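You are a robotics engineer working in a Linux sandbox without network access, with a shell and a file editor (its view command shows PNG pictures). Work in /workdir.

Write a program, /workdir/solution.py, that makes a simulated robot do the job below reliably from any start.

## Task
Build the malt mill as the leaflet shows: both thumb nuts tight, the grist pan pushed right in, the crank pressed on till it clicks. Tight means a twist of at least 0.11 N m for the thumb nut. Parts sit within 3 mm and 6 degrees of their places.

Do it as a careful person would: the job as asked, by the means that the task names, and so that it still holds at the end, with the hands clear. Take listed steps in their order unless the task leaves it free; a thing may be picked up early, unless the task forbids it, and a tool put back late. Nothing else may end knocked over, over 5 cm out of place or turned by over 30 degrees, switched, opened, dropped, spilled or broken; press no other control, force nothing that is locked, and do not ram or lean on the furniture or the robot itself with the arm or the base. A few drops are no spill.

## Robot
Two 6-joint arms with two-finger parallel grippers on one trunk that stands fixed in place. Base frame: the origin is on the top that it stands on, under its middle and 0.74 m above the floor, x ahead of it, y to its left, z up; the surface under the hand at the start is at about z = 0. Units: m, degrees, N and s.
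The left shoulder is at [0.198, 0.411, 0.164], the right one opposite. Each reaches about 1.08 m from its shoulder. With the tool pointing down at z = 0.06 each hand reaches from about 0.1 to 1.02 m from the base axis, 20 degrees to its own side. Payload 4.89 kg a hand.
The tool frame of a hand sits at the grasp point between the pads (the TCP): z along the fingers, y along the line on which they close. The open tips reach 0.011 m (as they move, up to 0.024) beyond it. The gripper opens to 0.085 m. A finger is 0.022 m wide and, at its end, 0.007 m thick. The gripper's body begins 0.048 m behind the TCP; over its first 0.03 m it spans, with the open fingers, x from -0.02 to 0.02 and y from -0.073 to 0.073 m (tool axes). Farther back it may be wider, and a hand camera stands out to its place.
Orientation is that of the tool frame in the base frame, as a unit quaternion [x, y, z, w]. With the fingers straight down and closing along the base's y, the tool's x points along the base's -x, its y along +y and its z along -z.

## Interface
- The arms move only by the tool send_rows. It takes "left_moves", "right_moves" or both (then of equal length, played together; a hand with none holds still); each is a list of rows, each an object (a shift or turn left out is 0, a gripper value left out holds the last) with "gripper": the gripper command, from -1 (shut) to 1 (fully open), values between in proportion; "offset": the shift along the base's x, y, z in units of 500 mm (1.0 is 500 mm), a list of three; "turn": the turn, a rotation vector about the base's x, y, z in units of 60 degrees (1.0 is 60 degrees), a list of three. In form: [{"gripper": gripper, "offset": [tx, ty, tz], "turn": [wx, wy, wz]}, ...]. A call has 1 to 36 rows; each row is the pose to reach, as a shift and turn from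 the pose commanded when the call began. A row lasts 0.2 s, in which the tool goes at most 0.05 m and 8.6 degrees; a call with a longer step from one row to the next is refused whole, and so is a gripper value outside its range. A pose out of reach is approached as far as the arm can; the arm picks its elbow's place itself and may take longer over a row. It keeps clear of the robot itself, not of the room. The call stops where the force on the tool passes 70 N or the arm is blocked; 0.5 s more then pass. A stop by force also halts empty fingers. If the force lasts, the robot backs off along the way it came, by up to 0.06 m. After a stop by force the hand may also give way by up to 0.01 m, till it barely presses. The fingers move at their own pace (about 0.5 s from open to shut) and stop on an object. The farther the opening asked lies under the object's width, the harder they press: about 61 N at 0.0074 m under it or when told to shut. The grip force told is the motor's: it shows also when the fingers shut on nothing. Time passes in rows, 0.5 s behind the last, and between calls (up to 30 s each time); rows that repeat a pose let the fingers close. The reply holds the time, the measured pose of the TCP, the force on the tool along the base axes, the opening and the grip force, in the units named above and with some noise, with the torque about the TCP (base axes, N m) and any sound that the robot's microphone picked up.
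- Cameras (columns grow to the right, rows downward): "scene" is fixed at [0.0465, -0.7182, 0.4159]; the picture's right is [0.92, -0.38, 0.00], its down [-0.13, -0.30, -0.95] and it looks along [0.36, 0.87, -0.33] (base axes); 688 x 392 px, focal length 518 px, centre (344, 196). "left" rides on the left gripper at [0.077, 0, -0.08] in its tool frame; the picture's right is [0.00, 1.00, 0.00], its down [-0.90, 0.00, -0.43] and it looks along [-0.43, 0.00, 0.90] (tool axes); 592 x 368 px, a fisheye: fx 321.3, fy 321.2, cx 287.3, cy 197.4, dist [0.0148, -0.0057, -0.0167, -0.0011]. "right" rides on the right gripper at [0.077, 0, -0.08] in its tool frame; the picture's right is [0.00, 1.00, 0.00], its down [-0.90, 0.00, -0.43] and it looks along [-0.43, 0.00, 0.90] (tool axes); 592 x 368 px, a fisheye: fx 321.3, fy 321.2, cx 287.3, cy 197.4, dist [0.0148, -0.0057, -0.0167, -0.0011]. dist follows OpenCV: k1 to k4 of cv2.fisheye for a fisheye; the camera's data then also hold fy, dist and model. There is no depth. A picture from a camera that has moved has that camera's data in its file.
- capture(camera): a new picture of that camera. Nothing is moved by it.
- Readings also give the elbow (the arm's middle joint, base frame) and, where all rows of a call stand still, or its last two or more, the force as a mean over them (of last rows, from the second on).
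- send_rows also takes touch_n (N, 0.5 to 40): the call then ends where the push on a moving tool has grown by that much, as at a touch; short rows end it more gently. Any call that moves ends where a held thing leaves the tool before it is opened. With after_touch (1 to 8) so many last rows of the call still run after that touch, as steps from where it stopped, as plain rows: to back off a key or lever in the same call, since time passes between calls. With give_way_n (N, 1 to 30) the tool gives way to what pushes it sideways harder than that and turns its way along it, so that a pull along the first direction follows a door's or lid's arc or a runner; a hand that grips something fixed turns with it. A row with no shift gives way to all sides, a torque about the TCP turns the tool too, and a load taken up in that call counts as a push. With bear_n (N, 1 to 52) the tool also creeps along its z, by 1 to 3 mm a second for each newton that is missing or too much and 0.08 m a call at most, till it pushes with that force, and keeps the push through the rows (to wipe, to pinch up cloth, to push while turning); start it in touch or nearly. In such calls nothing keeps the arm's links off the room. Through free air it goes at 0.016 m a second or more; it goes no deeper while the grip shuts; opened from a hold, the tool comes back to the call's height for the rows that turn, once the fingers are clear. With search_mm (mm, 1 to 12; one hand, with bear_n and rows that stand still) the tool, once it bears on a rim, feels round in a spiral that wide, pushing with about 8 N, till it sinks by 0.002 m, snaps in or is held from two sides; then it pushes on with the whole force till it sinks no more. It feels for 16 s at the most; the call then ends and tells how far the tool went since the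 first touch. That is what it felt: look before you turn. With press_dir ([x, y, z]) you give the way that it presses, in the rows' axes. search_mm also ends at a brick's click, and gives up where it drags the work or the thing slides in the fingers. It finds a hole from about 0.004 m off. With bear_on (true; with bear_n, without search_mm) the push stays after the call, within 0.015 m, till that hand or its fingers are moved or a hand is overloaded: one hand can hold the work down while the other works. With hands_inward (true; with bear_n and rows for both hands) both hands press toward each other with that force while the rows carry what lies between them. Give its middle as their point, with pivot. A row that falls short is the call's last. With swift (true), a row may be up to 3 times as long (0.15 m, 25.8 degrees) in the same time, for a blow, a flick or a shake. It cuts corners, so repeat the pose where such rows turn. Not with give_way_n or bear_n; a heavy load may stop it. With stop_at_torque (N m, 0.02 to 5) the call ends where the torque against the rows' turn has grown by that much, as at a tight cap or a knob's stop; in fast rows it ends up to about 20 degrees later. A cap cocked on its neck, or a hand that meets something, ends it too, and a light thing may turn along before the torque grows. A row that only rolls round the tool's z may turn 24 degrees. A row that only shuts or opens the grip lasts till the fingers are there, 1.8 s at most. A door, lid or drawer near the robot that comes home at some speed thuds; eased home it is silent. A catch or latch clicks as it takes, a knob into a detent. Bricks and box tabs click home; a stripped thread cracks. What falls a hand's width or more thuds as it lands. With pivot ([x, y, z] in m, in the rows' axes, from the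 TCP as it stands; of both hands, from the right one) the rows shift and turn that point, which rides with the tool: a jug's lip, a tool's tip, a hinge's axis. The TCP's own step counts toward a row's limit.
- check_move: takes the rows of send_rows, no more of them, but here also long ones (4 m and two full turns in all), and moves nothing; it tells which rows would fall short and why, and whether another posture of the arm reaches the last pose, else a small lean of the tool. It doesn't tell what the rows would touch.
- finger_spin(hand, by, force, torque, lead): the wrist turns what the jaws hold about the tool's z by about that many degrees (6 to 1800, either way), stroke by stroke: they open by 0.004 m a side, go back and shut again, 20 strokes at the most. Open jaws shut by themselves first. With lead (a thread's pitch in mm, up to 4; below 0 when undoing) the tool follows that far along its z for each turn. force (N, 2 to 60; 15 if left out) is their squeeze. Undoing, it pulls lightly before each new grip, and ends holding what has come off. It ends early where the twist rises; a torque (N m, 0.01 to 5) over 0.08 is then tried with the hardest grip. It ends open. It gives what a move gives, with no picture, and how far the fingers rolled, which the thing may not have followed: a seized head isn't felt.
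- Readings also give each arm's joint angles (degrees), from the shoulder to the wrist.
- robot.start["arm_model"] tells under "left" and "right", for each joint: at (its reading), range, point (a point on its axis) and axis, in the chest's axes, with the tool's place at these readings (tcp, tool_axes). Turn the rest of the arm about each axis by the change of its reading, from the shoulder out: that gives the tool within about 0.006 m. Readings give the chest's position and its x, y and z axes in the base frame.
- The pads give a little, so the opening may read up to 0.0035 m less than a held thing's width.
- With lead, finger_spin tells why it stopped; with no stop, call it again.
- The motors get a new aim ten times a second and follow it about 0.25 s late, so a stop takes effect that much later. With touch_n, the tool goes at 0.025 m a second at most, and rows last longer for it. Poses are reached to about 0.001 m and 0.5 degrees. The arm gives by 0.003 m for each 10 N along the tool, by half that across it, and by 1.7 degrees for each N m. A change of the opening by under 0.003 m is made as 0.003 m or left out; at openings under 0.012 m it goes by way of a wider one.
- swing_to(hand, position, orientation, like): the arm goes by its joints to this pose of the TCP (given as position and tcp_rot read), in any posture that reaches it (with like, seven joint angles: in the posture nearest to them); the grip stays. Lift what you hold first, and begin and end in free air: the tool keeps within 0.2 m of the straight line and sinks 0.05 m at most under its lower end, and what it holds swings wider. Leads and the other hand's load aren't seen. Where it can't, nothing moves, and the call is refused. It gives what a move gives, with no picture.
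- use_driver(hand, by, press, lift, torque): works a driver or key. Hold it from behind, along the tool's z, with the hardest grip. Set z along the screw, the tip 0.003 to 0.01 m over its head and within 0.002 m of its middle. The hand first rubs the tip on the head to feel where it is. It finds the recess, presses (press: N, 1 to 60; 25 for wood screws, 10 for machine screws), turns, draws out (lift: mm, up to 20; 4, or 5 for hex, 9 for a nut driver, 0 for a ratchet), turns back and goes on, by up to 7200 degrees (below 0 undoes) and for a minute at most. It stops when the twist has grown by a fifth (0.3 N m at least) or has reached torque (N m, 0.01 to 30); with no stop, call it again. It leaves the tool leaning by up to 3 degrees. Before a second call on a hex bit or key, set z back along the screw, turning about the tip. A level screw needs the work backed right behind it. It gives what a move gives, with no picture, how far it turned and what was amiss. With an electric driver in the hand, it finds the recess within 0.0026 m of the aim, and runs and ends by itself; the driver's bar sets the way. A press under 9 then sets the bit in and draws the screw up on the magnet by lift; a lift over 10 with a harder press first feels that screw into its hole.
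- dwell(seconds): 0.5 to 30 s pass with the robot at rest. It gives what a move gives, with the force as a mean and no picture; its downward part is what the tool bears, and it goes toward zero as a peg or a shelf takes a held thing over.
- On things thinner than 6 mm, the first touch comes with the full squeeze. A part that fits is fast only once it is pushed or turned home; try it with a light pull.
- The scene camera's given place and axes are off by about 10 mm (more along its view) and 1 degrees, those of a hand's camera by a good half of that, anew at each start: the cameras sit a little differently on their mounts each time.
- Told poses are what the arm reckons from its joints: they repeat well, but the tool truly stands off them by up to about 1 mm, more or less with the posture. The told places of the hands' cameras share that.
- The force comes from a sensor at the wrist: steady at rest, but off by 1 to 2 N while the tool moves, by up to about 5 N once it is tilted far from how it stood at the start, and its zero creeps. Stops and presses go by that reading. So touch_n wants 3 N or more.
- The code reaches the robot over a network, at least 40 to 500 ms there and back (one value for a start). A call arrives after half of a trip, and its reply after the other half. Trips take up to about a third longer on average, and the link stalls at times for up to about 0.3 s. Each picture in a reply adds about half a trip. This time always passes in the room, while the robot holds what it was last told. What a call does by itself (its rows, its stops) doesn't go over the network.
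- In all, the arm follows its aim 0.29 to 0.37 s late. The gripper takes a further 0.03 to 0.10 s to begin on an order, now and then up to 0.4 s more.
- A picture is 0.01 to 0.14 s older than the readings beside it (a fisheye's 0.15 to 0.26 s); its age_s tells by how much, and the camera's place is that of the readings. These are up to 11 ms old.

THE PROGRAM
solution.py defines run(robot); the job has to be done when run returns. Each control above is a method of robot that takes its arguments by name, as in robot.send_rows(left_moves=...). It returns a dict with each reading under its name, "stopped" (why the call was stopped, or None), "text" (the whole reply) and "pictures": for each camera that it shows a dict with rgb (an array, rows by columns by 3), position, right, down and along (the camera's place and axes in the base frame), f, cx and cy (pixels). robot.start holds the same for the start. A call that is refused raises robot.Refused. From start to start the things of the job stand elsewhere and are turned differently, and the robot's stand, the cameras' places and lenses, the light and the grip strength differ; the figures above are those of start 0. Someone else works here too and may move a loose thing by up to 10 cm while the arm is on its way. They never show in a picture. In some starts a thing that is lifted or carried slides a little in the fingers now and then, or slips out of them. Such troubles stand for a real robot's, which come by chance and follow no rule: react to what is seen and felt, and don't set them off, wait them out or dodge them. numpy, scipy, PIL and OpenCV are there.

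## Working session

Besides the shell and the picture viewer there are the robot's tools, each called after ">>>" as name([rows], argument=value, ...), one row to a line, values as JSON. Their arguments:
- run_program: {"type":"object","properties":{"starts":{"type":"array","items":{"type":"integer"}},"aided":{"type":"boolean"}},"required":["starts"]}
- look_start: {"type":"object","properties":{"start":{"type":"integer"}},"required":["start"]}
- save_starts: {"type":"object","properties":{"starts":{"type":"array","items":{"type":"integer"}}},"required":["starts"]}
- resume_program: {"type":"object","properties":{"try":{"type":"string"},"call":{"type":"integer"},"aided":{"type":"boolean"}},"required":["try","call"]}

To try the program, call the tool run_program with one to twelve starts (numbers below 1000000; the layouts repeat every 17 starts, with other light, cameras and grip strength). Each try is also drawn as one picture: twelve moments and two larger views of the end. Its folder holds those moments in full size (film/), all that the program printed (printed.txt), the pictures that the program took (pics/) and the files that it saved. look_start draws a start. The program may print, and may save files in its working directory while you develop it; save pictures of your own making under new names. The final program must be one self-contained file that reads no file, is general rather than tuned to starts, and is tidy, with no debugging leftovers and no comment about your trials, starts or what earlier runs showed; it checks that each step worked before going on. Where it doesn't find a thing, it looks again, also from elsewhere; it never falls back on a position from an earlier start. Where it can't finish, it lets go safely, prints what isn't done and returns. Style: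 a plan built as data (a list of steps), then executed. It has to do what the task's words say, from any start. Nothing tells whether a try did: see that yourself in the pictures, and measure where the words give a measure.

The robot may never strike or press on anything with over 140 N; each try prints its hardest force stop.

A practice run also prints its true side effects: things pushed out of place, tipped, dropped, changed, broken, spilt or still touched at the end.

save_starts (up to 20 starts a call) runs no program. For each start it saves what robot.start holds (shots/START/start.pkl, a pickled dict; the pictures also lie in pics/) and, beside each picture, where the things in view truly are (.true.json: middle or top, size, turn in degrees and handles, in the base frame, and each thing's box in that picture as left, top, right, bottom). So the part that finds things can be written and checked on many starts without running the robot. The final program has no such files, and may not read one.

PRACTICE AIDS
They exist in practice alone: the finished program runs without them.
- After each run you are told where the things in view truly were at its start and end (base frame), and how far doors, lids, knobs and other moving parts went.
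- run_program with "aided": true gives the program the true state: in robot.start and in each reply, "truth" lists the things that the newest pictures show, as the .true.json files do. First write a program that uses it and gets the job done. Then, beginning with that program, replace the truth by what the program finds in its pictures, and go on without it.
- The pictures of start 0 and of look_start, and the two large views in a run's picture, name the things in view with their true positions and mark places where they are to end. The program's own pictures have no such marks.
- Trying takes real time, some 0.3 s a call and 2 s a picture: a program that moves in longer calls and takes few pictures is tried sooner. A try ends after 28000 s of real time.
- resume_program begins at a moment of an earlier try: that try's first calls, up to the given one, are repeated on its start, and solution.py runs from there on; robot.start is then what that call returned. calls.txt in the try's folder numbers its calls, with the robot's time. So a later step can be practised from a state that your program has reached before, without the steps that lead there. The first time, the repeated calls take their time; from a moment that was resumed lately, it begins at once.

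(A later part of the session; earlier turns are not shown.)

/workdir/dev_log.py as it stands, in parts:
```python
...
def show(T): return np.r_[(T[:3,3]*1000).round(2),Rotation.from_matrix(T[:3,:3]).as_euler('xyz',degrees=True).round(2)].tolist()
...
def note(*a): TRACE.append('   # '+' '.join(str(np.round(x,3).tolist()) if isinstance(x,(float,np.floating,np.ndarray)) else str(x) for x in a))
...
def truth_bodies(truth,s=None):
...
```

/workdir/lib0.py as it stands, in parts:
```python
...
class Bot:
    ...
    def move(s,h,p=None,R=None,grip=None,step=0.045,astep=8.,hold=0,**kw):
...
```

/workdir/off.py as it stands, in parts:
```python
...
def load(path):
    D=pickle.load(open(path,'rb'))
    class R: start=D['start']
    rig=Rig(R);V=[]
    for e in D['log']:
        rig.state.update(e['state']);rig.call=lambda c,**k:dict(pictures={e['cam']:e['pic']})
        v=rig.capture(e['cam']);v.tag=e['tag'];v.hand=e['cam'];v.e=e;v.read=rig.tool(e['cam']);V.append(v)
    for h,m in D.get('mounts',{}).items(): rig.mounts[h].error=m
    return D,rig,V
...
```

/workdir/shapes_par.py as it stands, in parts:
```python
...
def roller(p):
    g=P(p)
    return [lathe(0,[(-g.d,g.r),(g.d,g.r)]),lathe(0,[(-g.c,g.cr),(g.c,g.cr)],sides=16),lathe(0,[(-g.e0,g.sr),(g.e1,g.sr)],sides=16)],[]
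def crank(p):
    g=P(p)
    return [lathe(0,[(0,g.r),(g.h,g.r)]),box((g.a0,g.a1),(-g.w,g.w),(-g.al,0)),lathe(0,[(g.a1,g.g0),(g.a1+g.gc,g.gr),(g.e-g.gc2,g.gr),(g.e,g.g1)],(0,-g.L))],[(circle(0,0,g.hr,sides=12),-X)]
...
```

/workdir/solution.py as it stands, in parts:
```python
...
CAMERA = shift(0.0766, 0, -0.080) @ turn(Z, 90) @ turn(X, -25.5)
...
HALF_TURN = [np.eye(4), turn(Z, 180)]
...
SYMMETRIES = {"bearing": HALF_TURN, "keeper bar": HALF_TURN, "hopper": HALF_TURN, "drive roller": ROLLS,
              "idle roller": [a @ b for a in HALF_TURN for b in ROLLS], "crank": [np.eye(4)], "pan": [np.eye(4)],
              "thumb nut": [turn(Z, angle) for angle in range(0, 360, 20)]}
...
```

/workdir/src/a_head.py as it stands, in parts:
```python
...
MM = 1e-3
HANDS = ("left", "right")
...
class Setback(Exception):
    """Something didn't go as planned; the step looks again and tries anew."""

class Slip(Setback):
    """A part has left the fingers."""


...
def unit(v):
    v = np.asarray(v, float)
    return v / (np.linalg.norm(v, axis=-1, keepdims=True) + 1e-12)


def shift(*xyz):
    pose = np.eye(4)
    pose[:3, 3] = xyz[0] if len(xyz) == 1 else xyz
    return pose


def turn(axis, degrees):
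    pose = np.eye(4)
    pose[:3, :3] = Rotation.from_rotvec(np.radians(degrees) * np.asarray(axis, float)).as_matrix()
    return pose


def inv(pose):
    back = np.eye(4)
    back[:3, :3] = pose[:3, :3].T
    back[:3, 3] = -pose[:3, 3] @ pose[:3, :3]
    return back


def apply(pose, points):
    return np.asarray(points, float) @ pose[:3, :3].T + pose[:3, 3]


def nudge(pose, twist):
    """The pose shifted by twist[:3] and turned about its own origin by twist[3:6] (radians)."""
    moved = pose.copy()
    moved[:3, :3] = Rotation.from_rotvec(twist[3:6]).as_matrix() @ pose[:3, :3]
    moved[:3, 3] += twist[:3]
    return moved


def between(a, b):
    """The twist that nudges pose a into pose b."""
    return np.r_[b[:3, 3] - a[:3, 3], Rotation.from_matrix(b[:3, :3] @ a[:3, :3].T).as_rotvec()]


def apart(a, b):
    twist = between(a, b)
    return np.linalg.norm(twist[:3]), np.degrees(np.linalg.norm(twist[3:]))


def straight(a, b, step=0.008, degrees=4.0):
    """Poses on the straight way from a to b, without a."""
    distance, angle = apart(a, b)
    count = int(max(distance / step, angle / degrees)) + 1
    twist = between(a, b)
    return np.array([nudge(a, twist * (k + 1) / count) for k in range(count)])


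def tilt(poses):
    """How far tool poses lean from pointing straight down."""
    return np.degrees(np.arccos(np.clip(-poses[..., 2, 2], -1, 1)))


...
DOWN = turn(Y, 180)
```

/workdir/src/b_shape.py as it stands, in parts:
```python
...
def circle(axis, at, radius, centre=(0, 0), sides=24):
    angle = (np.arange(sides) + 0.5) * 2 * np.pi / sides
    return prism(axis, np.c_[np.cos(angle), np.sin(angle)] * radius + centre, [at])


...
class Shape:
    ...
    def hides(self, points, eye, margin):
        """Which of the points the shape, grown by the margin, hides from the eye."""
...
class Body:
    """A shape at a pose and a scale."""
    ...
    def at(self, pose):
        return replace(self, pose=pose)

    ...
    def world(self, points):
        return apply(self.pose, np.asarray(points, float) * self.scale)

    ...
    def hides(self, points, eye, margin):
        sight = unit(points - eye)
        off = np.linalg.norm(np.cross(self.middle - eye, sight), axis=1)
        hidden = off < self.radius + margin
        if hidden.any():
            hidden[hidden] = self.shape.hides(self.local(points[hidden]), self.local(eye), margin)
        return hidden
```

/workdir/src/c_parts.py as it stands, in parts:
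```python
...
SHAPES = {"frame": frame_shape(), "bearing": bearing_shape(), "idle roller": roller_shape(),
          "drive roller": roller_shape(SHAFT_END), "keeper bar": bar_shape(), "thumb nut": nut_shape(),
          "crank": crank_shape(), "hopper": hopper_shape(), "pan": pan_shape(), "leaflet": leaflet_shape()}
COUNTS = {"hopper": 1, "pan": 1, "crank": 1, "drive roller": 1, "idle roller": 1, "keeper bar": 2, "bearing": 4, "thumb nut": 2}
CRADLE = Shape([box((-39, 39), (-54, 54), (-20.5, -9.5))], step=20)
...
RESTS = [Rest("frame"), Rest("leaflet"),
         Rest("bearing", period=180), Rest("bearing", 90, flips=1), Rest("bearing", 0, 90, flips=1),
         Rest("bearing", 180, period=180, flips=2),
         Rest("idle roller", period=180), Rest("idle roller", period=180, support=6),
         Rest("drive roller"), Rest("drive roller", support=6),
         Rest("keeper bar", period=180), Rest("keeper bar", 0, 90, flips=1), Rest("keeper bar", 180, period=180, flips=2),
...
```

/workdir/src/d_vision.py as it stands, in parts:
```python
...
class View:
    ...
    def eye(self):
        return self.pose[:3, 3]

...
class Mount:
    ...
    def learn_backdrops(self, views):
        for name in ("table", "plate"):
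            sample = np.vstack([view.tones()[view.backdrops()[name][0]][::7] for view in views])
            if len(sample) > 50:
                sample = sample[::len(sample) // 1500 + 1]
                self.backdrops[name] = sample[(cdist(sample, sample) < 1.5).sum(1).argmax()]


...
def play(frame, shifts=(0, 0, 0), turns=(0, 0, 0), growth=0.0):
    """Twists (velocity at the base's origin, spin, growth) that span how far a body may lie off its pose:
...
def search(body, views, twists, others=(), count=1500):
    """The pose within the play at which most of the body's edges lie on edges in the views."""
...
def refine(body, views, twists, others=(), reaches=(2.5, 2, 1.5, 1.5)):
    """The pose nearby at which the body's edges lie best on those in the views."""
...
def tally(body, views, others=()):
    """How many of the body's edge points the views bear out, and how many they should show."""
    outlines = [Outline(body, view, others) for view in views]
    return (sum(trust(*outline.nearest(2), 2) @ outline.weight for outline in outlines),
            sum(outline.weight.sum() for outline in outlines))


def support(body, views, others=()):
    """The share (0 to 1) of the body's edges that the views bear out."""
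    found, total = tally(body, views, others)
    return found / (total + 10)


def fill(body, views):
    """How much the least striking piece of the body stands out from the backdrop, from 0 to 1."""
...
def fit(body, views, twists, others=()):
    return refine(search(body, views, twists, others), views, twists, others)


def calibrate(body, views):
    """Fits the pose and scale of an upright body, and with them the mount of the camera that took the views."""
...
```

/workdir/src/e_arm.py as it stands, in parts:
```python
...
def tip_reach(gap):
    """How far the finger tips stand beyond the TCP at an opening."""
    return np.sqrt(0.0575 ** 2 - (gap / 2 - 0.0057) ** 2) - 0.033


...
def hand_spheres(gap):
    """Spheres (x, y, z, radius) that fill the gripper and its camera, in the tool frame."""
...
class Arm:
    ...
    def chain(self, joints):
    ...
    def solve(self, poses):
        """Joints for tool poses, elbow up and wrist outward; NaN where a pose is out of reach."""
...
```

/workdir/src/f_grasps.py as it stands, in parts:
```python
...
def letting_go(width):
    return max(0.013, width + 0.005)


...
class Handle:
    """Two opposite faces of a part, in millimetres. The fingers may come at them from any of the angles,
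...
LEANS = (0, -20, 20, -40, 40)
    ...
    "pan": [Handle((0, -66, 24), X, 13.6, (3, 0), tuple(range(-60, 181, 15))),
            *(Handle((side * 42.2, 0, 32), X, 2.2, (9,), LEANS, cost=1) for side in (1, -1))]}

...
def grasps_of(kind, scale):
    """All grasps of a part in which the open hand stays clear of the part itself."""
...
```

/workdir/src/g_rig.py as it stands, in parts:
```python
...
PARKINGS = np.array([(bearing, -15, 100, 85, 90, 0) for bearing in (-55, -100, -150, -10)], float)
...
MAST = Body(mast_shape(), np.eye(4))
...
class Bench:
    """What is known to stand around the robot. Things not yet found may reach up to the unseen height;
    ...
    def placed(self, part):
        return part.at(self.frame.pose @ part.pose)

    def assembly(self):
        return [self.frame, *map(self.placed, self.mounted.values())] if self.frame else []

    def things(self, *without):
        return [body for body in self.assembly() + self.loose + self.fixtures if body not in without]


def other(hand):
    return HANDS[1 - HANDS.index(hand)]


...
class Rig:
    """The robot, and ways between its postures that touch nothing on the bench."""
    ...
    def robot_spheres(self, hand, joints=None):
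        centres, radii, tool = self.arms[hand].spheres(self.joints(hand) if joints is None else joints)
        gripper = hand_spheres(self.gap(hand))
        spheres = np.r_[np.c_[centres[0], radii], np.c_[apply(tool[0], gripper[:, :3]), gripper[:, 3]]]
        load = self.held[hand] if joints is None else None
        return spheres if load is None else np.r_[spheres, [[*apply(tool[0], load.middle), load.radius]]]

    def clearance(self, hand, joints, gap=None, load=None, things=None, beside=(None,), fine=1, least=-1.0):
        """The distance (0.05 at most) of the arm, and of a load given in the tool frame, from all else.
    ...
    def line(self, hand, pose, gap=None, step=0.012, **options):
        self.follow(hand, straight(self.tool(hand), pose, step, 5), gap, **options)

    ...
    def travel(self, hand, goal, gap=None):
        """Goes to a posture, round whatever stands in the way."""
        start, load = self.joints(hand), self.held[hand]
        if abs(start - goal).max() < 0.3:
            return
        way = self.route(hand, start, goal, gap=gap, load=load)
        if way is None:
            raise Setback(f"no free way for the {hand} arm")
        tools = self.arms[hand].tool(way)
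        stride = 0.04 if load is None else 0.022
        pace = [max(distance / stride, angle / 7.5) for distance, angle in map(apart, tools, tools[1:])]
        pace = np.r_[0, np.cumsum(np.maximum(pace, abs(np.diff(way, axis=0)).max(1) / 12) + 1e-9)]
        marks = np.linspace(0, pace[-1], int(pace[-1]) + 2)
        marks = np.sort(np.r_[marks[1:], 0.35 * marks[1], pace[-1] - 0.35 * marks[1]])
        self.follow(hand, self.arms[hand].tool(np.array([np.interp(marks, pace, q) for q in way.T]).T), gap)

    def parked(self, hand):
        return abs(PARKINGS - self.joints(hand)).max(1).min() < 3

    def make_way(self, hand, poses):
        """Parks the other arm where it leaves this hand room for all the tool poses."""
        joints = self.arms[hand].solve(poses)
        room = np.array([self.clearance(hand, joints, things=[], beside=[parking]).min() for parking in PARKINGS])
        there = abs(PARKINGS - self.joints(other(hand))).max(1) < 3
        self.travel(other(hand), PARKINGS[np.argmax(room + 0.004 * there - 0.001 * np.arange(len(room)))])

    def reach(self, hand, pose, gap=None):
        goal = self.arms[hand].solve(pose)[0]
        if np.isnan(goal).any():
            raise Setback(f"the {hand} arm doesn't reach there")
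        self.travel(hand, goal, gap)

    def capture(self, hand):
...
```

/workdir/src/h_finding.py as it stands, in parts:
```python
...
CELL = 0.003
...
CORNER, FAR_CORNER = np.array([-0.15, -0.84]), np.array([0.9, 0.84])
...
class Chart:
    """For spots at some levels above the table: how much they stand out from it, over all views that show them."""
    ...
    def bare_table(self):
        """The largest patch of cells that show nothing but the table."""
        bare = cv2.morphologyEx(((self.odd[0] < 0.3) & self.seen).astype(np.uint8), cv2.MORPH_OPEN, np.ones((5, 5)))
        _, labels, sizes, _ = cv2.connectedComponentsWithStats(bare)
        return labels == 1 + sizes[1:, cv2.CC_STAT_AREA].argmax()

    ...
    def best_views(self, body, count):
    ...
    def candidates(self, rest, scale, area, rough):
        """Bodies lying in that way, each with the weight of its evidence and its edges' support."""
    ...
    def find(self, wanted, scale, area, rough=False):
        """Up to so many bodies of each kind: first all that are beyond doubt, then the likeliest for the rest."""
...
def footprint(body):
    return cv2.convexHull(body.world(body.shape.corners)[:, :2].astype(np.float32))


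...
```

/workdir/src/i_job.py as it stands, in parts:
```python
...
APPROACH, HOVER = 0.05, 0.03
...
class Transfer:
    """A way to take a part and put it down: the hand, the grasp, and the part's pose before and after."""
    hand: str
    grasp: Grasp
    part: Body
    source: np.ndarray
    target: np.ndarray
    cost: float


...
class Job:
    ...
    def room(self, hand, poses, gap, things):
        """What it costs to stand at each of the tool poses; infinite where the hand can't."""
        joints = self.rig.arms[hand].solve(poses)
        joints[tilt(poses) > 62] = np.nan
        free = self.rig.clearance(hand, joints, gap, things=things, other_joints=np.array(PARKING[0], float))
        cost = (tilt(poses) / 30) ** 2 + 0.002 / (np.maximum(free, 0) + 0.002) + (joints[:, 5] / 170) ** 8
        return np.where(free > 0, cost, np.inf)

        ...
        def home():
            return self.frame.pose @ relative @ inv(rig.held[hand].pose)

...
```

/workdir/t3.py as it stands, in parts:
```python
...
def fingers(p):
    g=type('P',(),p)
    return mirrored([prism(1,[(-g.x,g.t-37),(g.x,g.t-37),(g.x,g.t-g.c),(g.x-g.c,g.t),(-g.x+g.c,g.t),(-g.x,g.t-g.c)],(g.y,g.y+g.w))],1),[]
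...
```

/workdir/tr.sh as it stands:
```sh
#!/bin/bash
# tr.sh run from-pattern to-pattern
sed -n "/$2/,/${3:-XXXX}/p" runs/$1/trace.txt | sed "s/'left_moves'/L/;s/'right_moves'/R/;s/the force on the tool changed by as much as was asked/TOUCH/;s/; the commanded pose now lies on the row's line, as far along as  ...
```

```bash
cd /workdir && git init -q . 2>/dev/null; mv src/a_head.py src/a1_head.py; rm src/i_job.py
cat > src/a2_plan.py <<'E'


# ---------------------------------------------------------------- the plan

@dataclass(frozen=True, eq=False)
class Step:
    """One step of the leaflet, in the mill frame's axes (x to the crank's side, y to the back) and in millimetres.

    The part comes down by the lift to its entry, which is counted from its seat, and the action, a method of
    the job, puts it home. It may go in with any of the turns; a part with a drop is let go that much too high.
    A step that isn't final leaves the part loose for the next one."""
    name: str
    kind: str
    seat: tuple
    entry: tuple
    action: str
    turns: tuple = ()
    lift: float = 30
    drop: float = 0
    final: bool = True


PLAN = [
    Step("rear left bearing", "bearing", (-57.4, 15.1, 79), (0, 0, 14), "insert"),
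    Step("rear right bearing", "bearing", (57.4, 15.1, 79), (0, 0, 14), "insert"),
    Step("front left bearing", "bearing", (-57.4, -15.1, 79), (0, 0, 14), "insert"),
    Step("front right bearing", "bearing", (57.4, -15.1, 79), (0, 0, 14), "insert"),
    Step("idle roller", "idle roller", (0, 15.1, 94.5), (0, 0, 28), "insert"),
    Step("drive roller", "drive roller", (0, -15.1, 94.5), (0, 0, 30), "insert", (turn(X, 28),), drop=5),
    Step("left keeper bar", "keeper bar", (-57.4, 0, 101.2), (0, 0, 21), "insert"),
    Step("right keeper bar", "keeper bar", (57.4, 0, 101.2), (0, 0, 21), "insert"),
    Step("left thumb nut", "thumb nut", (-57.4, 0, 121.4), (0, 0, 11), "screw"),
    Step("right thumb nut", "thumb nut", (57.4, 0, 121.4), (0, 0, 11), "screw"),
    Step("crank", "crank", (78.5, -15.1, 94.5), (19, 0, 0), "press",
         tuple(turn(X, angle) for angle in (70, 90, 110, -70, -90, -110))),
    Step("hopper", "hopper", (0, 0, 82.3), (0, 0, 30), "insert"),
    Step("grist pan into the frame's mouth", "pan", (0, -45, 17.5), (0, -66, 3), "slide", final=False),
    Step("grist pan right in", "pan", (0, 1.6, 17.5), (0, -46, 3), "slide", lift=0),
]
E
cat > src/i_looking.py <<'E'


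# ---------------------------------------------------------------- looking

VANTAGES = np.array([turn(Z, yaw) @ DOWN @ turn(Y, pitch) @ turn(X, roll)
                     for yaw in range(0, 360, 30) for pitch in (-20, 0, 20, 40) for roll in (-20, 0, 20)])
FIRST_SPOTS = [(0.45, 0.42), (0.15, 0.2), (0.3, -0.03), (0.5, 0.05)]
CLOSE_SPOTS = [(0.25, 0.56), (0.48, 0.48), (0.3, 0.33), (0.1, 0.2), (0.28, 0.08), (0.5, 0.16)]


def flat_play(body, shifts, degrees):
    return play(shift(body.middle), (shifts, shifts, 0), (0, 0, degrees))


def half_turned(body):
    return [body.at(body.pose @ way) for way in HALF_TURN]


def least_support(kind):
    """The rollers are so shiny that few of their edges show."""
    return 0.2 if "roller" in kind else 0.28


class Lookout:
    """Takes the hand cameras to where they see well, and keeps the bench up to date."""

    def __init__(self, rig):
        self.rig, self.bench = rig, rig.bench

    def look_at(self, target, distance, hands=HANDS, slant=0, unlike=(), subjects=()):
        """A list with one view of the target, about that slanted and unlike the given views; empty if none is free."""
        rig, cameras = self.rig, VANTAGES @ CAMERA
        sights = unit(cameras[:, :3, :3] @ [0, -0.1, 1])
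        eyes, tools = target - distance * sights, VANTAGES.copy()
        tools[:, :3, 3] = eyes - cameras[:, :3, 3]
        cost = abs(np.degrees(np.arccos(-sights[:, 2])) - slant) / 12 + tilt(tools) / 40
        for body in self.bench.things(*subjects) + [MAST]:
            cost += 6 * body.hides(eyes, target, 0.008)
        for view in unlike:
            likeness = np.einsum("nij,ij->n", cameras[:, :3, :3], view.pose[:3, :3]) - 3
            cost += 2 * np.exp(likeness / 0.8) + np.exp(-(np.linalg.norm(eyes - view.eye, axis=1) / (0.5 * distance)) ** 2)
        options = []
        for hand in hands:
            joints = rig.arms[hand].solve(tools)
            free = rig.clearance(hand, joints, beside=PARKINGS, least=0.02)
            for k in np.flatnonzero(free > 0):
                spheres = np.r_[rig.robot_spheres(hand, joints[k])[:WRIST], rig.robot_spheres(other(hand))[:SHOULDER]]
                offsets = spheres[:, :3] - target
                along = np.clip(-offsets @ sights[k], 0, distance)
                hidden = (np.linalg.norm(offsets + along[:, None] * sights[k], axis=1) < spheres[:, 3] + 0.01).any()
                options.append((cost[k] + 6 * hidden - 20 * free[k] + abs(joints[k] - rig.joints(hand)).max() / 120
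                                + (not rig.parked(other(hand))), hand, k))
        for _, hand, k in sorted(options)[:3]:
            try:
                rig.make_way(hand, tools[k])
                rig.reach(hand, tools[k])
            except NoWay:
                continue
            return [rig.capture(hand)]
        return []

    def look_round(self, target, distances, slant=25, **choice):
        views = []
        for distance in distances:
            views += self.look_at(target, distance, slant=slant, unlike=views, **choice)
        return views

    def sweep(self, spots, distance, slant=0):
        """Views of spots on each hand's side of the table."""
        return [view for hand, arm in self.rig.arms.items() for x, y in spots
                for view in self.look_at(np.array([x, y * arm.side, self.bench.table]), distance, [hand], slant)]

    # -------- the first look

    def survey(self):
        """Finds the frame and the tall things from high up, calibrates the cameras, then finds the parts."""
        rig, bench = self.rig, self.bench
        for hand in HANDS:
            if rig.tool(hand)[2, 3] < bench.unseen + 0.06:
                rig.line(hand, shift(0, 0, bench.unseen + 0.07 - rig.tool(hand)[2, 3]) @ rig.tool(hand))
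        views, tall = [], {}
        for slant in (0, 20, 10):
            views += self.sweep(FIRST_SPOTS, 0.47 + 0.002 * slant, slant)
            for mount in rig.mounts.values():
                mount.learn_backdrops([view for view in views if view.mount is mount])
            chart = Chart(views, bench.table)
            self.map_table(chart)
            tall = {body.kind: body for body in chart.find({"frame": 1, "leaflet": 1, "hopper": 1}, 1.0, bench.area, True)}
            note("tall", [(kind, show(body.pose), body.scale) for kind, body in tall.items()], "wall", bench.wall)
            if "frame" in tall and "leaflet" in tall:
                break
        if "frame" not in tall:
            raise Setback("the mill frame wasn't found")
        bench.unseen = 0.045 if "hopper" in tall else 0.11
        bench.frame, bench.fixtures = tall.pop("frame"), list(tall.values())
        self.calibrate_cameras()
        near = self.sweep(CLOSE_SPOTS, 0.33)
        views += near
        chart = Chart(views, bench.table)
        self.map_table(chart)
        bench.fixtures = [fit(body, chart.best_views(body, 5), play(shift(body.middle), (25, 25, 0), (0, 0, 4), 0.06))
                          for body in bench.fixtures if body.kind == "leaflet" for body in [body.at(self.on_table(body.pose))]]
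        self.take_stock(views)
        if self.missing():
            self.take_stock(views + self.sweep(CLOSE_SPOTS, 0.28, 25))
        bench.unseen = 0.0
        rollers = [part for part in bench.loose if "roller" in part.kind and part.middle[2] > bench.table + 0.018]
        if rollers:
            middle = np.mean([roller.pose[:3, 3] for roller in rollers], 0)
            bench.fixtures.append(Body(CRADLE, shift(middle - rollers[0].pose[:3, 3]) @ rollers[0].pose, bench.frame.scale, "cradle"))

    def on_table(self, pose):
        return shift(0, 0, self.bench.table - pose[2, 3]) @ pose

    def map_table(self, chart):
        bare = chart.bare_table()
        outline = cv2.convexHull(np.argwhere(bare)[:, ::-1].astype(np.int32))
        self.bench.area = cv2.fillConvexPoly(np.zeros(bare.shape, np.uint8), outline, 1) > 0
        self.bench.wall = np.percentile(chart.grid[bare][:, 0], 99)

    def calibrate_cameras(self):
        bench, frames = self.bench, []
        for hand, mount in self.rig.mounts.items():
            views = []
            for _ in range(3):
                for distance in (0.34, 0.16, 0.17, 0.34, 0.16, 0.18):
                    views += self.look_at(bench.frame.world([0, 0, 0.08]), distance, [hand], 20, views, [bench.frame])
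                mount.error = np.eye(4)
                frame = max(half_turned(calibrate(bench.frame, views)), key=lambda body: support(body, views))
                note("calibrated", hand, len(views), show(frame.pose), frame.scale, show(mount.error), [support(b, views) for b in half_turned(frame)])
                if support(frame, views) > 0.4:
                    break
            else:
                raise Setback(f"the {hand} camera couldn't be calibrated on the frame")
            bench.frame = frame
            frames.append(frame)
        bench.table = np.mean([frame.pose[2, 3] for frame in frames])
        bench.frame.pose, bench.frame.scale = self.on_table(bench.frame.pose), np.mean([frame.scale for frame in frames])

    # -------- loose parts

    def missing(self):
        bench = self.bench
        kinds = [part.kind for part in [*bench.loose, *bench.mounted.values(), *filter(None, self.rig.held.values())]]
        return {kind: count - kinds.count(kind) for kind, count in COUNTS.items() if count > kinds.count(kind)}

    def take_stock(self, views):
        """Forgets the parts that the views show to be gone, and looks in them for all that are missing."""
        bench = self.bench
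        bench.loose = [part for part in bench.loose if fill(part, views) > 0.25]
        bench.loose += Chart(views, bench.table, bench.things()).find(self.missing(), bench.frame.scale, bench.area)
        note("stock", [(part.kind, (part.middle * 1e3).round().tolist()) for part in bench.loose], "missing", self.missing())

    def look_for(self, kind, place):
        """Looks for a missing part, first around a place and then all over the table; tells whether it turned up."""
        place, views = np.r_[place[:2], self.bench.table], []
        for looks in (lambda: self.look_round(place, (0.3, 0.3, 0.3), 20), lambda: self.sweep(CLOSE_SPOTS, 0.33),
                      lambda: self.sweep(CLOSE_SPOTS + FIRST_SPOTS, 0.3, 30)):
            views += looks()
            self.take_stock(views)
            if kind not in self.missing():
                return True
        return False

    def inspect(self, part):
        """Makes sure from close by how a loose part lies; a part that isn't there is forgotten."""
        bench, others = self.bench, self.bench.things(part)
        views = self.look_round(part.middle, [0.16 + part.radius] * 2, subjects=[part])
        options = [fit(guess, views, flat_play(part, 5, 10), others) for guess in half_turned(part)]
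        shares = [support(option, views, others) for option in options]
        if part.pose[2, 2] < 0.9 or max(shares) < 1.7 * least_support(part.kind):
            chart = Chart(views, bench.table, others)
            near = np.linalg.norm(chart.grid - part.middle[:2], axis=2) < part.radius + 0.015
            for rest in RESTS:
                for _, share, body in chart.candidates(rest, part.scale, near, False) if rest.kind == part.kind else ():
                    options.append(body)
                    shares.append(0.97 * share)
        best = options[np.argmax(shares)]
        note("inspected", part.kind, show(best.pose), "moved", apart(part.pose, best.pose), np.array(shares), fill(best, views))
        if max(shares) < least_support(part.kind) or fill(best, views) < 0.2:
            bench.loose.remove(part)
            raise Lost(f"the {part.kind} isn't where it was seen", part.kind, part.middle)
        part.pose = best.pose

    # -------- the frame and what is mounted on it

    def track_frame(self, views, held=()):
        """Fits the frame anew if the views show enough of it."""
        bench = self.bench
        frame, others = bench.frame.at(self.on_table(bench.frame.pose)), bench.things(bench.frame) + list(held)
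        if tally(frame, views, others)[1] < 60:
            return
        tight = play(shift(frame.middle), (1, 1, 0.5), (0, 0, 1))
        best = refine(frame, views, tight, others)
        for reach in (2.5, 12):
            if reach < 5 or support(best, views, others) < 0.4:
                moved = refine(search(frame, views, flat_play(frame, reach, reach / 2), others), views, tight, others)
                best = moved if support(moved, views, others) > 1.1 * support(best, views, others) else best
        note("frame", show(inv(bench.frame.pose) @ best.pose), support(best, views, others))
        if support(best, views, others) < 0.25:
            raise Lost("the frame isn't where it was seen", "frame", frame.middle)
        bench.frame.pose = best.pose

    def find_frame(self):
        bench, views = self.bench, []
        for distance in (0.38, 0.45):
            views += self.look_round(bench.frame.middle, [distance] * 3, 15, subjects=bench.assembly())
            chart = Chart(views, bench.table, bench.fixtures)
            found = [body for frame in chart.find({"frame": 1}, bench.frame.scale, bench.area) for body in half_turned(frame)]
            if found:
                bench.frame.pose = min(found, key=lambda body: apart(body.pose, bench.frame.pose)[1]).pose
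                self.track_frame(views)
                return
        raise Setback("the mill frame wasn't found again")

    def seated(self, part, views):
        """A mounted part as the views show it, and its support; it counts as off its seat only if that fits clearly better."""
        others = [body for body in self.bench.things() if apart(body.pose, part.pose)[0] > MM or body.kind != part.kind]
        spin = 0 if "roller" in part.kind else 1
        best = refine(part, views, play(part.pose, (0.5, 0.5, 0.3), (0.5 * spin, 0.5, 0.5)), others)
        astray = fit(part, views, play(shift(part.middle), (5, 5, 10), (10, 10, 10)), others)
        shares = [support(body, views, others) for body in (best, astray)]
        note("seated", part.kind, len(views), show(inv(part.pose) @ best.pose), show(inv(part.pose) @ astray.pose), np.array(shares))
        return (astray, shares[1]) if shares[1] > 1.3 * shares[0] else (best, shares[0])
E
cat > src/j_planning.py <<'E'


# ---------------------------------------------------------------- choosing what to do

MOST_TILT = 62
EASY, LIFT, SKIM = 9.0, 0.03, 0.008
STILL, BACK_OFF = np.eye(4), shift(0, 0, -APPROACH)
BACKSTOPS = np.array([turn(Y, -lean) @ turn(X, side) @ turn(Z, spin) @ DOWN @ shift(0, 0, -tip_reach(0))
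                      for lean in (20, 32, 45) for side in (0, -25, 25) for spin in (0, 180)])


def at_seat(step, scale):
    return Body(SHAPES[step.kind], shift(np.array(step.seat) * MM * scale), scale, step.kind)


@dataclass
class Transfer:
    """A way to take a part and put it down: the hand, the grasp, and the part's pose before and after.
    With no step, the part is put down on the table."""
    hand: str
    grasp: Grasp
    part: Body
    source: np.ndarray
    target: np.ndarray
    cost: float
    step: Step = None


class Planner:
    """Rates grasps and places. Its tables of costs run over hands, a part's grasps and the part's poses."""

    def __init__(self, rig, bench):
        self.rig, self.bench = rig, bench
        self.doubt = 0.0

    def room(self, hand, tools, gap, things, beside=PARKINGS):
        """What it costs to stand at each of the tool poses; infinite where the hand can't."""
        joints = self.rig.arms[hand].solve(tools)
        joints[tilt(tools) > MOST_TILT] = np.nan
        free = self.rig.clearance(hand, joints, gap, things=things, beside=beside, fine=4, least=0.002)
        return np.where(free > 0, (tilt(tools) / 30) ** 2 + 0.01 / (abs(free) + 0.004) + (joints[:, 5] / 170) ** 8, np.inf)

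    def rate(self, part, poses, ways, gap_for, things, allowed=True):
        """The costs of holding a part at the poses. The tool must also get through each of the ways, which are
        pairs of a move in the base's axes and a move in its own."""
        grasps = grasps_of(part.kind, part.scale)
        tools = np.array(poses)[None] @ np.array([grasp.tool for grasp in grasps])[:, None]
        widths = np.array([grasp.width for grasp in grasps])[:, None]
        costs = np.where(allowed, np.zeros((len(HANDS), *tools.shape[:2])), np.inf)
        for (hand, cost), width in itertools.product(zip(HANDS, costs), np.unique(widths)):
            for k, (outer, inner) in enumerate([(STILL, STILL), *ways]):
                live = np.isfinite(cost) & (widths == width)
                if live.any():
                    cost[live] += self.room(hand, outer @ tools[live] @ inner, gap_for(width), things) * (0.4 / len(ways) if k else 1)
        return costs

    def taking(self, part, poses, lift=LIFT, without=()):
        return self.rate(part, poses, [(STILL, BACK_OFF), (shift(0, 0, lift), STILL)], opening, self.bench.things(part, *without))

    def entry(self, step):
        return self.bench.frame.pose[:3, :3] @ step.entry * MM * self.bench.frame.scale

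    def targets(self, step):
        seat = shift(0, 0, step.drop * MM) @ self.bench.placed(at_seat(step, self.bench.frame.scale)).pose
        return [seat @ way for way in step.turns or SYMMETRIES[step.kind]]

    def seating(self, step, part, without=()):
        entry, allowed = shift(self.entry(step)), True
        ways = [(STILL, BACK_OFF), (entry, STILL), (shift(0, 0, step.lift * MM) @ entry, STILL)]
        if step.action == "screw":
            ways += [(STILL, turn(Z, angle)) for angle in (-60, 60, 110)]
            allowed = np.array([[tilt(grasp.tool) < 1] for grasp in grasps_of(part.kind, part.scale)])
        costs = self.rate(part, self.targets(step), ways, letting_go, self.bench.things(part, *without), allowed)
        if step.action == "press":
            for h, g, t in np.argwhere(np.isfinite(costs)):
                tool = self.targets(step)[t] @ grasps_of(part.kind, part.scale)[g].tool
                costs[h, g, t] += 0.3 * self.backstop(HANDS[h], tool, [part, *without])[0]
        return costs

    def backstop(self, hand, tool, without=()):
        """The cost and the pose for the other hand to back the frame with its shut fingers, opposite the crank."""
        frame = self.bench.frame
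        poses = frame.pose @ shift(np.array([-0.068, -0.0151, 0.078]) * frame.scale - 0.016 * X) @ BACKSTOPS
        costs = self.room(other(hand), poses, 0.0, self.bench.things(*without), self.rig.arms[hand].solve(tool))
        return costs.min(), poses[costs.argmin()]

    def cheapest(self, part, sources, take, targets, put, step=None):
        """The cheapest transfer by two tables of costs, or None. After setbacks the choice is varied."""
        grasps = grasps_of(part.kind, part.scale)
        total = take.min(2) + put.min(2) + [grasp.cost for grasp in grasps]
        h, g = np.unravel_index((total + self.doubt * self.rig.random.random(total.shape)).argmin(), total.shape)
        if np.isfinite(total[h, g]):
            return Transfer(HANDS[h], grasps[g], part, sources[take[h, g].argmin()], targets[put[h, g].argmin()], total[h, g], step)
        return None

    def direct(self, step, part, without=()):
        sources = [part.pose @ symmetry for symmetry in SYMMETRIES[part.kind]]
        return self.cheapest(part, sources, self.taking(part, sources, step.lift * MM, without),
                             self.targets(step), self.seating(step, part, without), step)

    def free_spots(self, part, away_from):
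        """A few roomy spots of the table near a part, each at least 0.3 m from the given places."""
        bench = self.bench
        margin = cv2.distanceTransform(np.pad(bench.area, 1).astype(np.uint8), cv2.DIST_L2, 3)[1:-1, 1:-1] * CELL
        cells = np.argwhere(margin[::8, ::8] > part.radius + 0.08) * 8
        spots = np.c_[CORNER + cells * CELL, np.full(len(cells), bench.table)]
        room = np.min([body.clearance(spots + 0.01 * Z, np.full(len(spots), part.radius + 0.03))
                       for body in bench.things(part) + self.rig.furniture], 0)
        feet = cdist(spots[:, :2], [arm.base[:2] for arm in self.rig.arms.values()] + [(0, 0)]).min(1)
        cost = np.linalg.norm(spots - part.middle, axis=1) - 5 * room - 2 * np.minimum(feet, 0.3)
        cost[(room < -0.015) | (cdist(spots, np.reshape(away_from, (-1, 3))).min(1, initial=1) < 0.3)] = np.inf
        for _ in range(5):
            if np.isfinite(cost.min()):
                spot = spots[cost.argmin()]
                cost[np.linalg.norm(spots - spot, axis=1) < 0.1] = np.inf
                yield spot

    def set_aside(self, part, onward=None, away_from=()):
        """The transfer of a part to a free spot, in the pose from which it is best taken on to a place with the
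        onward costs; where none serves for that yet, in one that is fewer flips from it."""
        sources = [part.pose @ symmetry for symmetry in SYMMETRIES[part.kind]]
        take, best = self.taking(part, sources), None
        extra = np.array([grasp.cost for grasp in grasps_of(part.kind, part.scale)])
        for spot in self.free_spots(part, away_from) if np.isfinite(take).any() else ():
            for rest in RESTS:
                if rest.kind != part.kind or rest.support or (best and best.cost < 50 and rest.flips):
                    continue
                for yaw in np.arange(0, rest.period, 30 + 15 * rest.flips):
                    targets = [rest.body(spot, yaw, part.scale).pose @ symmetry for symmetry in SYMMETRIES[part.kind]]
                    there = self.taking(part, targets)
                    transfer = self.cheapest(part, sources, take, targets, there)
                    if transfer:
                        further = 0 if onward is None else (there.min(2) + onward.min(2) + extra).min()
                        transfer.cost += min(further, 50) + 10 * rest.flips * (further > 50 or onward is None)
                        best = transfer if best is None or transfer.cost < best.cost else best
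            if best and best.cost < 2 * EASY:
                break
        return best

    def choose(self, step, part):
        """The next transfer for a step: of the part to its seat, of a thing out of the way, or of the part to a
        spot where it can be taken better."""
        direct = self.direct(step, part)
        if direct and (direct.cost < EASY or not step.lift):
            return direct
        places = [self.targets(step)[0][:3, 3], part.middle]
        neighbours = sorted((cdist([body.middle], places).min() - body.radius, k) for k, body in enumerate(self.bench.loose))
        neighbours = [self.bench.loose[k] for gap, k in neighbours if gap < 0.12 and self.bench.loose[k] is not part][:4]
        for neighbour in neighbours if direct is None else ():
            aside = self.direct(step, part, [neighbour]) and self.set_aside(neighbour, away_from=places)
            if aside:
                return aside
        onward = self.seating(step, part)
        relay = self.set_aside(part, onward) if np.isfinite(onward).any() else None
        if relay and (direct is None or relay.cost < direct.cost):
            return relay
        for transfer in itertools.chain([direct], (self.set_aside(body, away_from=places) for body in neighbours)):
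            if transfer:
                return transfer
        raise Setback(f"no grasp fits the {part.kind}")

    # -------- where the frame should stand

    def strain(self, frame, most=np.inf):
        """The cost of the most awkward step with the frame standing there; it stops counting at the most."""
        worst = 0.0
        for k, step in reversed(list(enumerate(PLAN))):
            mounted = {before.name: at_seat(before, frame.scale) for before in PLAN[:k] if before.final}
            planner = Planner(self.rig, replace(self.bench, frame=frame, mounted=mounted, loose=[]))
            part = at_seat(step, frame.scale)
            extra = np.array([grasp.cost for grasp in grasps_of(part.kind, part.scale)])
            worst = max(worst, (planner.seating(step, part).min(2) + extra).min())
            if worst >= most:
                break
        return worst

    def frame_move(self):
        """The shortest transfer that slides the frame to where every step has room; None if it stands well."""
        bench, frame = self.bench, self.bench.frame
        best, least = None, self.strain(frame)
        if least < 0.7 * EASY:
            return None
        feet = [cv2.convexHull((circle(2, 0, 0.08)[:, :2] + arm.base[:2]).astype(np.float32)) for arm in self.rig.arms.values()]
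        outlines = [footprint(body) for body in bench.things(frame) + [MAST]] + feet

        def crowding(pose):
            outline = footprint(replace(frame, pose=pose, scale=1.15 * frame.scale))
            return np.array([cv2.intersectConvexConvex(outline, neighbour)[0] for neighbour in outlines])

        sources = [frame.pose @ symmetry for symmetry in SYMMETRIES["frame"]]
        take, crowded = self.taking(frame, sources, SKIM), crowding(frame.pose)
        moves = itertools.product(np.arange(-6, 7) * 0.025, np.arange(-6, 7) * 0.025, range(-90, 91, 15))
        tried = 0
        for x, y, yaw in sorted(moves, key=lambda move: np.hypot(*move[:2]) + 0.0012 * abs(move[2])):
            pose = nudge(frame.pose, np.array([x, y, 0, 0, 0, np.radians(yaw)]))
            if crowding(pose).any() or any((crowding(way) > crowded + 1e-6).any() for way in straight(frame.pose, pose, 0.015, 8)):
                continue
            strain, tried = self.strain(frame.at(pose), least - 0.5), tried + 1
            if strain < least - 0.5:
                for side, (source, symmetry) in enumerate(zip(sources, SYMMETRIES["frame"])):
                    put = self.taking(frame, [pose @ symmetry], SKIM)
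                    transfer = self.cheapest(frame, [source], take[..., side:side + 1], [pose @ symmetry], put)
                    if transfer and (strain < least or transfer.cost < best.cost):
                        best, least = transfer, strain
            if least < 0.7 * EASY or tried > (60 if np.isfinite(least) else 400):
                break
        return best
E
python3 - <<'E'
p='/workdir/src/a1_head.py';s=open(p).read()
s=s.replace('''class Slip(Setback):
    """A part has left the fingers."""
''','''class NoWay(Setback):
    """No free way was found for an arm; it hasn't moved."""


class Slip(Setback):
    """A part has left the fingers."""


class Lost(Setback):
    """A thing of some kind isn't at the place where it should be."""

    def __init__(self, message, kind, place):
        super().__init__(message)
        self.kind, self.place = kind, place
''')
open(p,'w').write(s)
p='/workdir/src/g_rig.py';s=open(p).read()
s=s.replace('raise Setback(f"no free way','raise NoWay(f"no free way').replace('raise Setback(f"the {hand} arm doesn\'t reach','raise NoWay(f"the {hand} arm doesn\'t reach')
open(p,'w').write(s)
E
cat > plan_study.py <<'E'
exec(open('/workdir/off.py').read())
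def bench_of(i,S):
    B=truth_bodies(json.load(open(f'/workdir/layouts/{i}.json')));bench=Bench(unseen=0.)
    bench.frame=[b for b in B if b.kind=='frame'][0];bench.table=bench.frame.pose[2,3];L=[b for b in B if b.kind=='leaflet'];bench.fixtures=L
    bench.wall=L[0].pose[0,3]+.25;bench.loose=[b for b in B if b.kind not in('leaflet','frame')]
    R=[b for b in bench.loose if 'roller' in b.kind];bench.fixtures.append(Body(CRADLE,shift((R[1].pose[:3,3]-R[0].pose[:3,3])/2)@R[0].pose,bench.frame.scale,'cradle'))
    g=np.dstack(np.meshgrid(*map(np.arange,CORNER,FAR_CORNER,(CELL,CELL)),indexing='ij'));bench.area=(g[...,0]<bench.wall)&(g[...,0]>-.1)&(abs(g[...,1])<.75)
    return bench
if __name__=='__main__':
  for i in map(int,sys.argv[1:]):
    S=pickle.load(open(f'/workdir/shots/{i}/start.pkl','rb'))
    class R: start=S
    bench=bench_of(i,S);rig=Rig(R,bench);P=Planner(rig,bench);t=time.time()
    s0=P.strain(bench.frame);mv=P.frame_move();out=[f'{i}: strain {s0:.1f}']
    if mv:
        new=mv.target@inv(mv.source)@bench.frame.pose;d=between(bench.frame.pose,new);bench.frame.pose=new;out.append(f'MOVE {(d[:2]*1e3).round()} {np.degrees(d[5]):.0f} c{mv.cost:.1f} -> {P.strain(bench.frame):.1f}')
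    out.append(f'[{time.time()-t:.0f}s]')
    for step in PLAN:
        for n in range(5):
            parts=[b for b in bench.loose if b.kind==step.kind]
            if not parts: out.append('none');break
            opts=[P.direct(step,p) for p in parts] if len(parts)>1 else [None]
            part=parts[int(np.argmin([o.cost if o else 99 for o in opts]))]
            try: tr=P.choose(step,part)
            except Setback as e: out.append('FAIL '+step.kind);bench.mounted[step.name]=at_seat(step,bench.frame.scale);break
            if tr.step:
                out.append(f'{tr.hand[0]}{tr.cost:.1f}')
                if step.final: bench.loose.remove(part);bench.mounted[step.name]=at_seat(step,bench.frame.scale)
                else: part.pose=tr.target
                break
            out.append(f'({tr.part.kind} aside {tr.hand[0]}{tr.cost:.1f})');tr.part.pose=tr.target
    print(' '.join(out),f'[{time.time()-t:.0f}s]',flush=True)
E
sed -i 's/rig=Rig(R);V=\[\]/rig=Rig(R,Bench());V=[]/' off.py
(OMP_NUM_THREADS=1 timeout 550 python3 plan_study.py 0 1 2 3 4 5 6 7 8 > /tmp/p1.txt 2>&1 &  OMP_NUM_THREADS=1 timeout 550 python3 plan_study.py 9 10 11 12 13 14 15 16 > /tmp/p2.txt 2>&1; wait); cat /tmp/p1.txt /tmp/p2.txt
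```

```text
9: strain inf [510s] l0.8 r0.8 l1.1 r3.9 l1.2 (thumb nut aside r4.5) FAIL drive roller r0.8 r0.8 l0.9 r2.2 (drive roller aside l0.7) FAIL crank r0.5 r1.6 FAIL pan [528s]
```

```bash
cd /workdir && cat > /tmp/d1.py <<'E'
__name__='x';exec(open('/workdir/plan_study.py').read())
for i in map(int,sys.argv[1:]):
    S=pickle.load(open(f'/workdir/shots/{i}/start.pkl','rb'))
    class R: start=S
    bench=bench_of(i,S);rig=Rig(R,bench);frame=bench.frame;out=[]
    for k,step in enumerate(PLAN):
        mounted = {before.name: at_seat(before, frame.scale) for before in PLAN[:k] if before.final}
        P=Planner(rig,replace(bench,mounted=mounted,loose=[]));part=at_seat(step,frame.scale);G=grasps_of(part.kind,part.scale);t=time.time()
        c=P.seating(step,part);out.append(f'{step.kind[:6]} G{len(G)} n{np.isfinite(c).sum()} {c[0].min():.1f}/{c[1].min():.1f} {time.time()-t:.2f}s')
        if step.kind=='drive roller':
            for g in G:
                T=P.targets(step)[0]@g.tool;sp=hand_spheres(letting_go(g.width));pts=apply(T,sp[:,:3])
                print(round(tilt(T)),[round(b.clearance(pts,sp[:,3]).min()*1e3,1) for b in P.bench.things()])
    print(i,' | '.join(out))
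E
OMP_NUM_THREADS=1 python3 /tmp/d1.py 4
```

```text
28 [np.float64(0.0), np.float64(40.5), np.float64(37.5), np.float64(41.0), np.float64(37.9), np.float64(0.5), np.float64(50.0), np.float64(50.0)]
28 [np.float64(0.0), np.float64(40.5), np.float64(37.5), np.float64(41.0), np.float64(37.9), np.float64(0.5), np.float64(50.0), np.float64(50.0)]
34 [np.float64(0.0), np.float64(34.9), np.float64(38.0), np.float64(31.9), np.float64(38.6), np.float64(-2.0), np.float64(50.0), np.float64(50.0)]
34 [np.float64(0.0), np.float64(34.9), np.float64(38.0), np.float64(31.9), np.float64(38.6), np.float64(-2.0), np.float64(50.0), np.float64(50.0)]
34 [np.float64(0.0), np.float64(41.1), np.float64(33.1), np.float64(41.6), np.float64(29.9), np.float64(-2.0), np.float64(50.0), np.float64(50.0)]
34 [np.float64(0.0), np.float64(41.1), np.float64(33.1), np.float64(41.6), np.float64(29.9), np.float64(-2.0), np.float64(50.0), np.float64(50.0)]
47 [np.float64(-0.8), np.float64(19.9), np.float64(39.5), np.float64(18.1), np.float64(39.7), np.float64(-4.3), np.float64(50.0), np.float64(50.0)]
47 [np.float64(-0.8), np.float64(19.9), np.float64(39.5), np.float64(18.1), np.float64(39.7), np.float64(-4.3), np.float64(50.0), np.float64(50.0)]
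47 [np.float64(-0.8), np.float64(42.5), np.float64(18.3), np.float64(42.8), np.float64(16.4), np.float64(-4.3), np.float64(50.0), np.float64(50.0)]
47 [np.float64(-0.8), np.float64(42.5), np.float64(18.3), np.float64(42.8), np.float64(16.4), np.float64(-4.3), np.float64(50.0), np.float64(50.0)]
4 bearin G288 n186 0.3/0.3 0.33s | bearin G288 n186 0.3/0.3 0.35s | bearin G288 n186 0.3/0.3 0.33s | bearin G288 n186 0.3/0.3 0.34s | idle r G10 n72 0.7/0.7 0.16s | drive  G10 n0 inf/inf 0.01s | keeper G240 n294 0.3/0.3 0.54s | keeper G240 n298 0.3/0.3 0.58s | thumb  G144 n72 0.3/0.3 0.40s | thumb  G144 n78 0.3/0.3 0.41s | crank G24 n46 1.8/0.8 0.92s | hopper G20 n76 0.3/0.3 0.17s | pan G72 n0 inf/inf 0.06s | pan G72 n4 2.3/2.3 0.08s
```

```bash
cd /workdir && cat > /tmp/d2.py <<'E'
__name__='x';exec(open('/workdir/plan_study.py').read())
F=Body(SHAPES['frame'],np.eye(4));I=at_seat(PLAN[4],1.0)
for depth in (2.5,3.5,4.5):
  g=next(Handle((1.5,0,0),Y,29.2,(depth,),(0,)).grasps(1.0))
  for drop in (4,5,6,7):
    row=[]
    for a in (0,14,20,24,28,32,36):
        T=shift(0,0,drop*MM)@at_seat(PLAN[5],1.0).pose@turn(X,a)@g.tool;sp=hand_spheres(g.width+.004);pts=apply(T,sp[:,:3])
        row.append('/'.join(f'{b.clearance(pts,sp[:,3]).min()*1e3:4.1f}' for b in (F,I)))
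    print(depth,drop,'  '.join(row))
E
python3 /tmp/d2.py; ./tr.sh 009_start15 "== drive" "== left k" 170 | tail -12
```

```text
2.5 4  6.9/-7.4   2.1/-3.9   0.5/-1.9  -0.1/-0.6  -0.1/ 0.8   0.4/ 2.1  -0.1/ 3.6
2.5 5  7.9/-6.9   3.1/-3.2   1.4/-1.2   0.6/ 0.1   0.2/ 1.5   0.5/ 2.9   0.8/ 4.3
2.5 6  8.9/-6.4   4.0/-2.5   2.3/-0.5   1.4/ 0.8   0.8/ 2.2   0.7/ 3.6   1.2/ 5.0
2.5 7  9.8/-5.8   5.0/-1.7   3.2/ 0.2   2.2/ 1.6   1.5/ 3.0   1.2/ 4.4   1.4/ 5.9
3.5 4  5.9/-7.8   1.3/-4.7   0.1/-2.8  -0.1/-1.5   0.3/-0.2   0.5/ 1.2  -0.6/ 2.6
3.5 5  6.9/-7.4   2.2/-4.0   0.8/-2.1   0.3/-0.8   0.4/ 0.5   1.0/ 1.9   0.3/ 3.3
3.5 6  7.9/-6.9   3.2/-3.3   1.6/-1.4   0.9/-0.1   0.7/ 1.2   1.0/ 2.6   1.2/ 4.0
3.5 7  8.9/-6.4   4.1/-2.6   2.5/-0.7   1.7/ 0.6   1.2/ 2.0   1.3/ 3.4   1.8/ 4.9
4.5 4  4.9/-8.1   0.6/-5.6  -0.2/-3.8   0.0/-2.5   0.7/-1.2  -0.0/ 0.2  -0.7/ 1.6
4.5 5  5.9/-7.8   1.5/-4.9   0.4/-3.0   0.3/-1.8   0.7/-0.4   0.8/ 0.9  -0.0/ 2.3
4.5 6  6.9/-7.4   2.4/-4.2   1.1/-2.3   0.7/-1.1   0.9/ 0.3   1.5/ 1.6   0.8/ 3.0
4.5 7  7.9/-6.9   3.3/-3.5   1.9/-1.6   1.3/-0.4   1.2/ 1.0   1.6/ 2.4   1.6/ 3.9
   # in hand free [-0.81,0.14,1.02,-0.03,0.85,-0.37] 0.382 tight [0.01,-0.01,-0.03,-0.01,0.02,-0.06] 0.35
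   # frame [-0.13,0.64,0.13,0.0,0.0,-0.0] 0.507
119 t220.3  {L: 2} [324.3,28.6,136.8] F[1.0,0.4,-6.1] gap29.3 g60.3
   # entry [0.31,-0.21,30.13]
120 t223.6  {L: 15,touch_n: 6} [324.5,28.7,111.1] F[1.3,0.2,-5.8] gap29.3 g61.3 {row 13 (left): "TOUCH"}
   # after touch [0.22,-0.01,4.43]
121 capture left [37] drive roller
122 t224.8  {L: 1} [325.0,28.6,112.0] F[0.9,0.8,2.4] gap34.9 g0.1
123 t226.7  {L: 6} [300.8,26.9,154.9] F[1.0,0.4,-0.5] gap34.9 g0.1
124 capture left [38] drive roller
   # seated [1.03,0.24,-0.11,0.0,-0.74,0.04] 0.522
   # == left keeper bar right 0.46 tilt 0.0 0.0
```

```bash
cd /workdir && python3 - <<'E'
def sub(p,a,b):
    s=open(p).read();assert a in s,(p,a);open(p,'w').write(s.replace(a,b))
sub('src/a2_plan.py','(turn(X, 28),), drop=5)','(turn(X, 31),), drop=6)')
sub('src/a2_plan.py','(0, -45, 17.5), (0, -66, 3)','(0, -54, 17.5), (0, -57, 3)')
sub('src/a2_plan.py','(0, -46, 3)','(0, -55, 3)')
sub('src/f_grasps.py','width + 0.005)','width + 0.0045)')
sub('src/f_grasps.py','''            *(Handle((side * 42.2''','''            *(Handle((side * 23, -52, 32), Y, 2.4, (9,), LEANS, cost=1) for side in (1, -1)),
            *(Handle((side * 42.2''')
E
(OMP_NUM_THREADS=1 timeout 550 python3 plan_study.py 0 1 2 3 4 5 6 7 8 > /tmp/p1.txt 2>&1 &  OMP_NUM_THREADS=1 timeout 550 python3 plan_study.py 9 10 11 12 13 14 15 16 > /tmp/p2.txt 2>&1; wait); cat /tmp/p1.txt /tmp/p2.txt
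```

```text
0: strain 3.1 [9s] l1.0 r1.5 r2.1 l2.2 l1.2 l3.5 l0.9 l1.7 r0.8 r0.8 r4.0 r0.5 l1.7 r4.0 [21s]
1: strain 2.9 [9s] l0.7 r0.8 r0.9 l1.4 l1.1 l3.3 l0.8 r1.0 l0.8 r1.3 r3.8 l0.5 r1.4 l3.9 [23s]
2: strain 3.0 [8s] r0.8 r0.8 l0.9 r1.6 l1.2 r3.4 l0.8 l1.6 r0.8 r0.8 (hopper aside l0.5) l4.0 l0.5 l1.6 l4.0 [23s]
3: strain inf MOVE [ 25. -50.] 15 c0.5 -> 2.8 [9s] r0.7 r0.8 l0.9 r1.0 l1.1 r3.2 r0.8 r1.2 l0.8 (thumb nut aside r3.5) r0.8 r3.8 r0.5 r1.4 r4.2 [27s]
4: strain inf MOVE [-0. -0.] -15 c0.5 -> 2.9 [9s] r0.7 r0.8 l0.9 r1.7 l1.1 l3.3 l0.8 l0.8 l0.8 l0.8 r3.8 l0.5 r2.3 l4.2 [25s]
5: strain 3.1 [8s] r0.8 r0.9 r2.1 (bearing aside r7.4) r1.6 l1.2 l3.5 l0.8 r1.7 r0.8 r0.8 r4.2 l0.5 (pan aside l3.1) r1.4 r4.0 [26s]
6: strain inf MOVE [0. 0.] 15 c0.5 -> 3.1 [8s] l0.9 r1.4 r2.2 l4.4 l1.2 l3.5 r0.8 r1.3 r0.8 l0.8 r3.9 r0.5 r1.4 r4.6 [22s]
7: strain inf [123s] r0.8 r0.8 l0.8 r1.1 l1.2 FAIL drive roller r0.8 r0.8 l0.9 l1.3 FAIL crank r0.5 l1.5 l4.5 [139s]
8: strain 2.8 [10s] r0.7 l0.8 l1.3 r1.9 r1.1 l3.3 r1.0 l2.9 l1.0 l1.1 r3.8 l0.5 l1.3 l3.8 [24s]
9: strain inf MOVE [0. 0.] -15 c0.5 -> 3.0 [9s] l0.8 r0.8 l1.1 r3.9 l1.2 l3.5 r0.8 r0.8 l0.9 l2.0 FAIL crank l0.5 r1.4 r4.1 [23s]
10: strain 2.9 [8s] r0.7 r0.8 l1.7 r1.8 l1.1 l3.3 l0.8 l2.7 r0.8 r0.8 r3.8 r0.5 (pan aside l2.4) r1.7 r6.2 [23s]
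```

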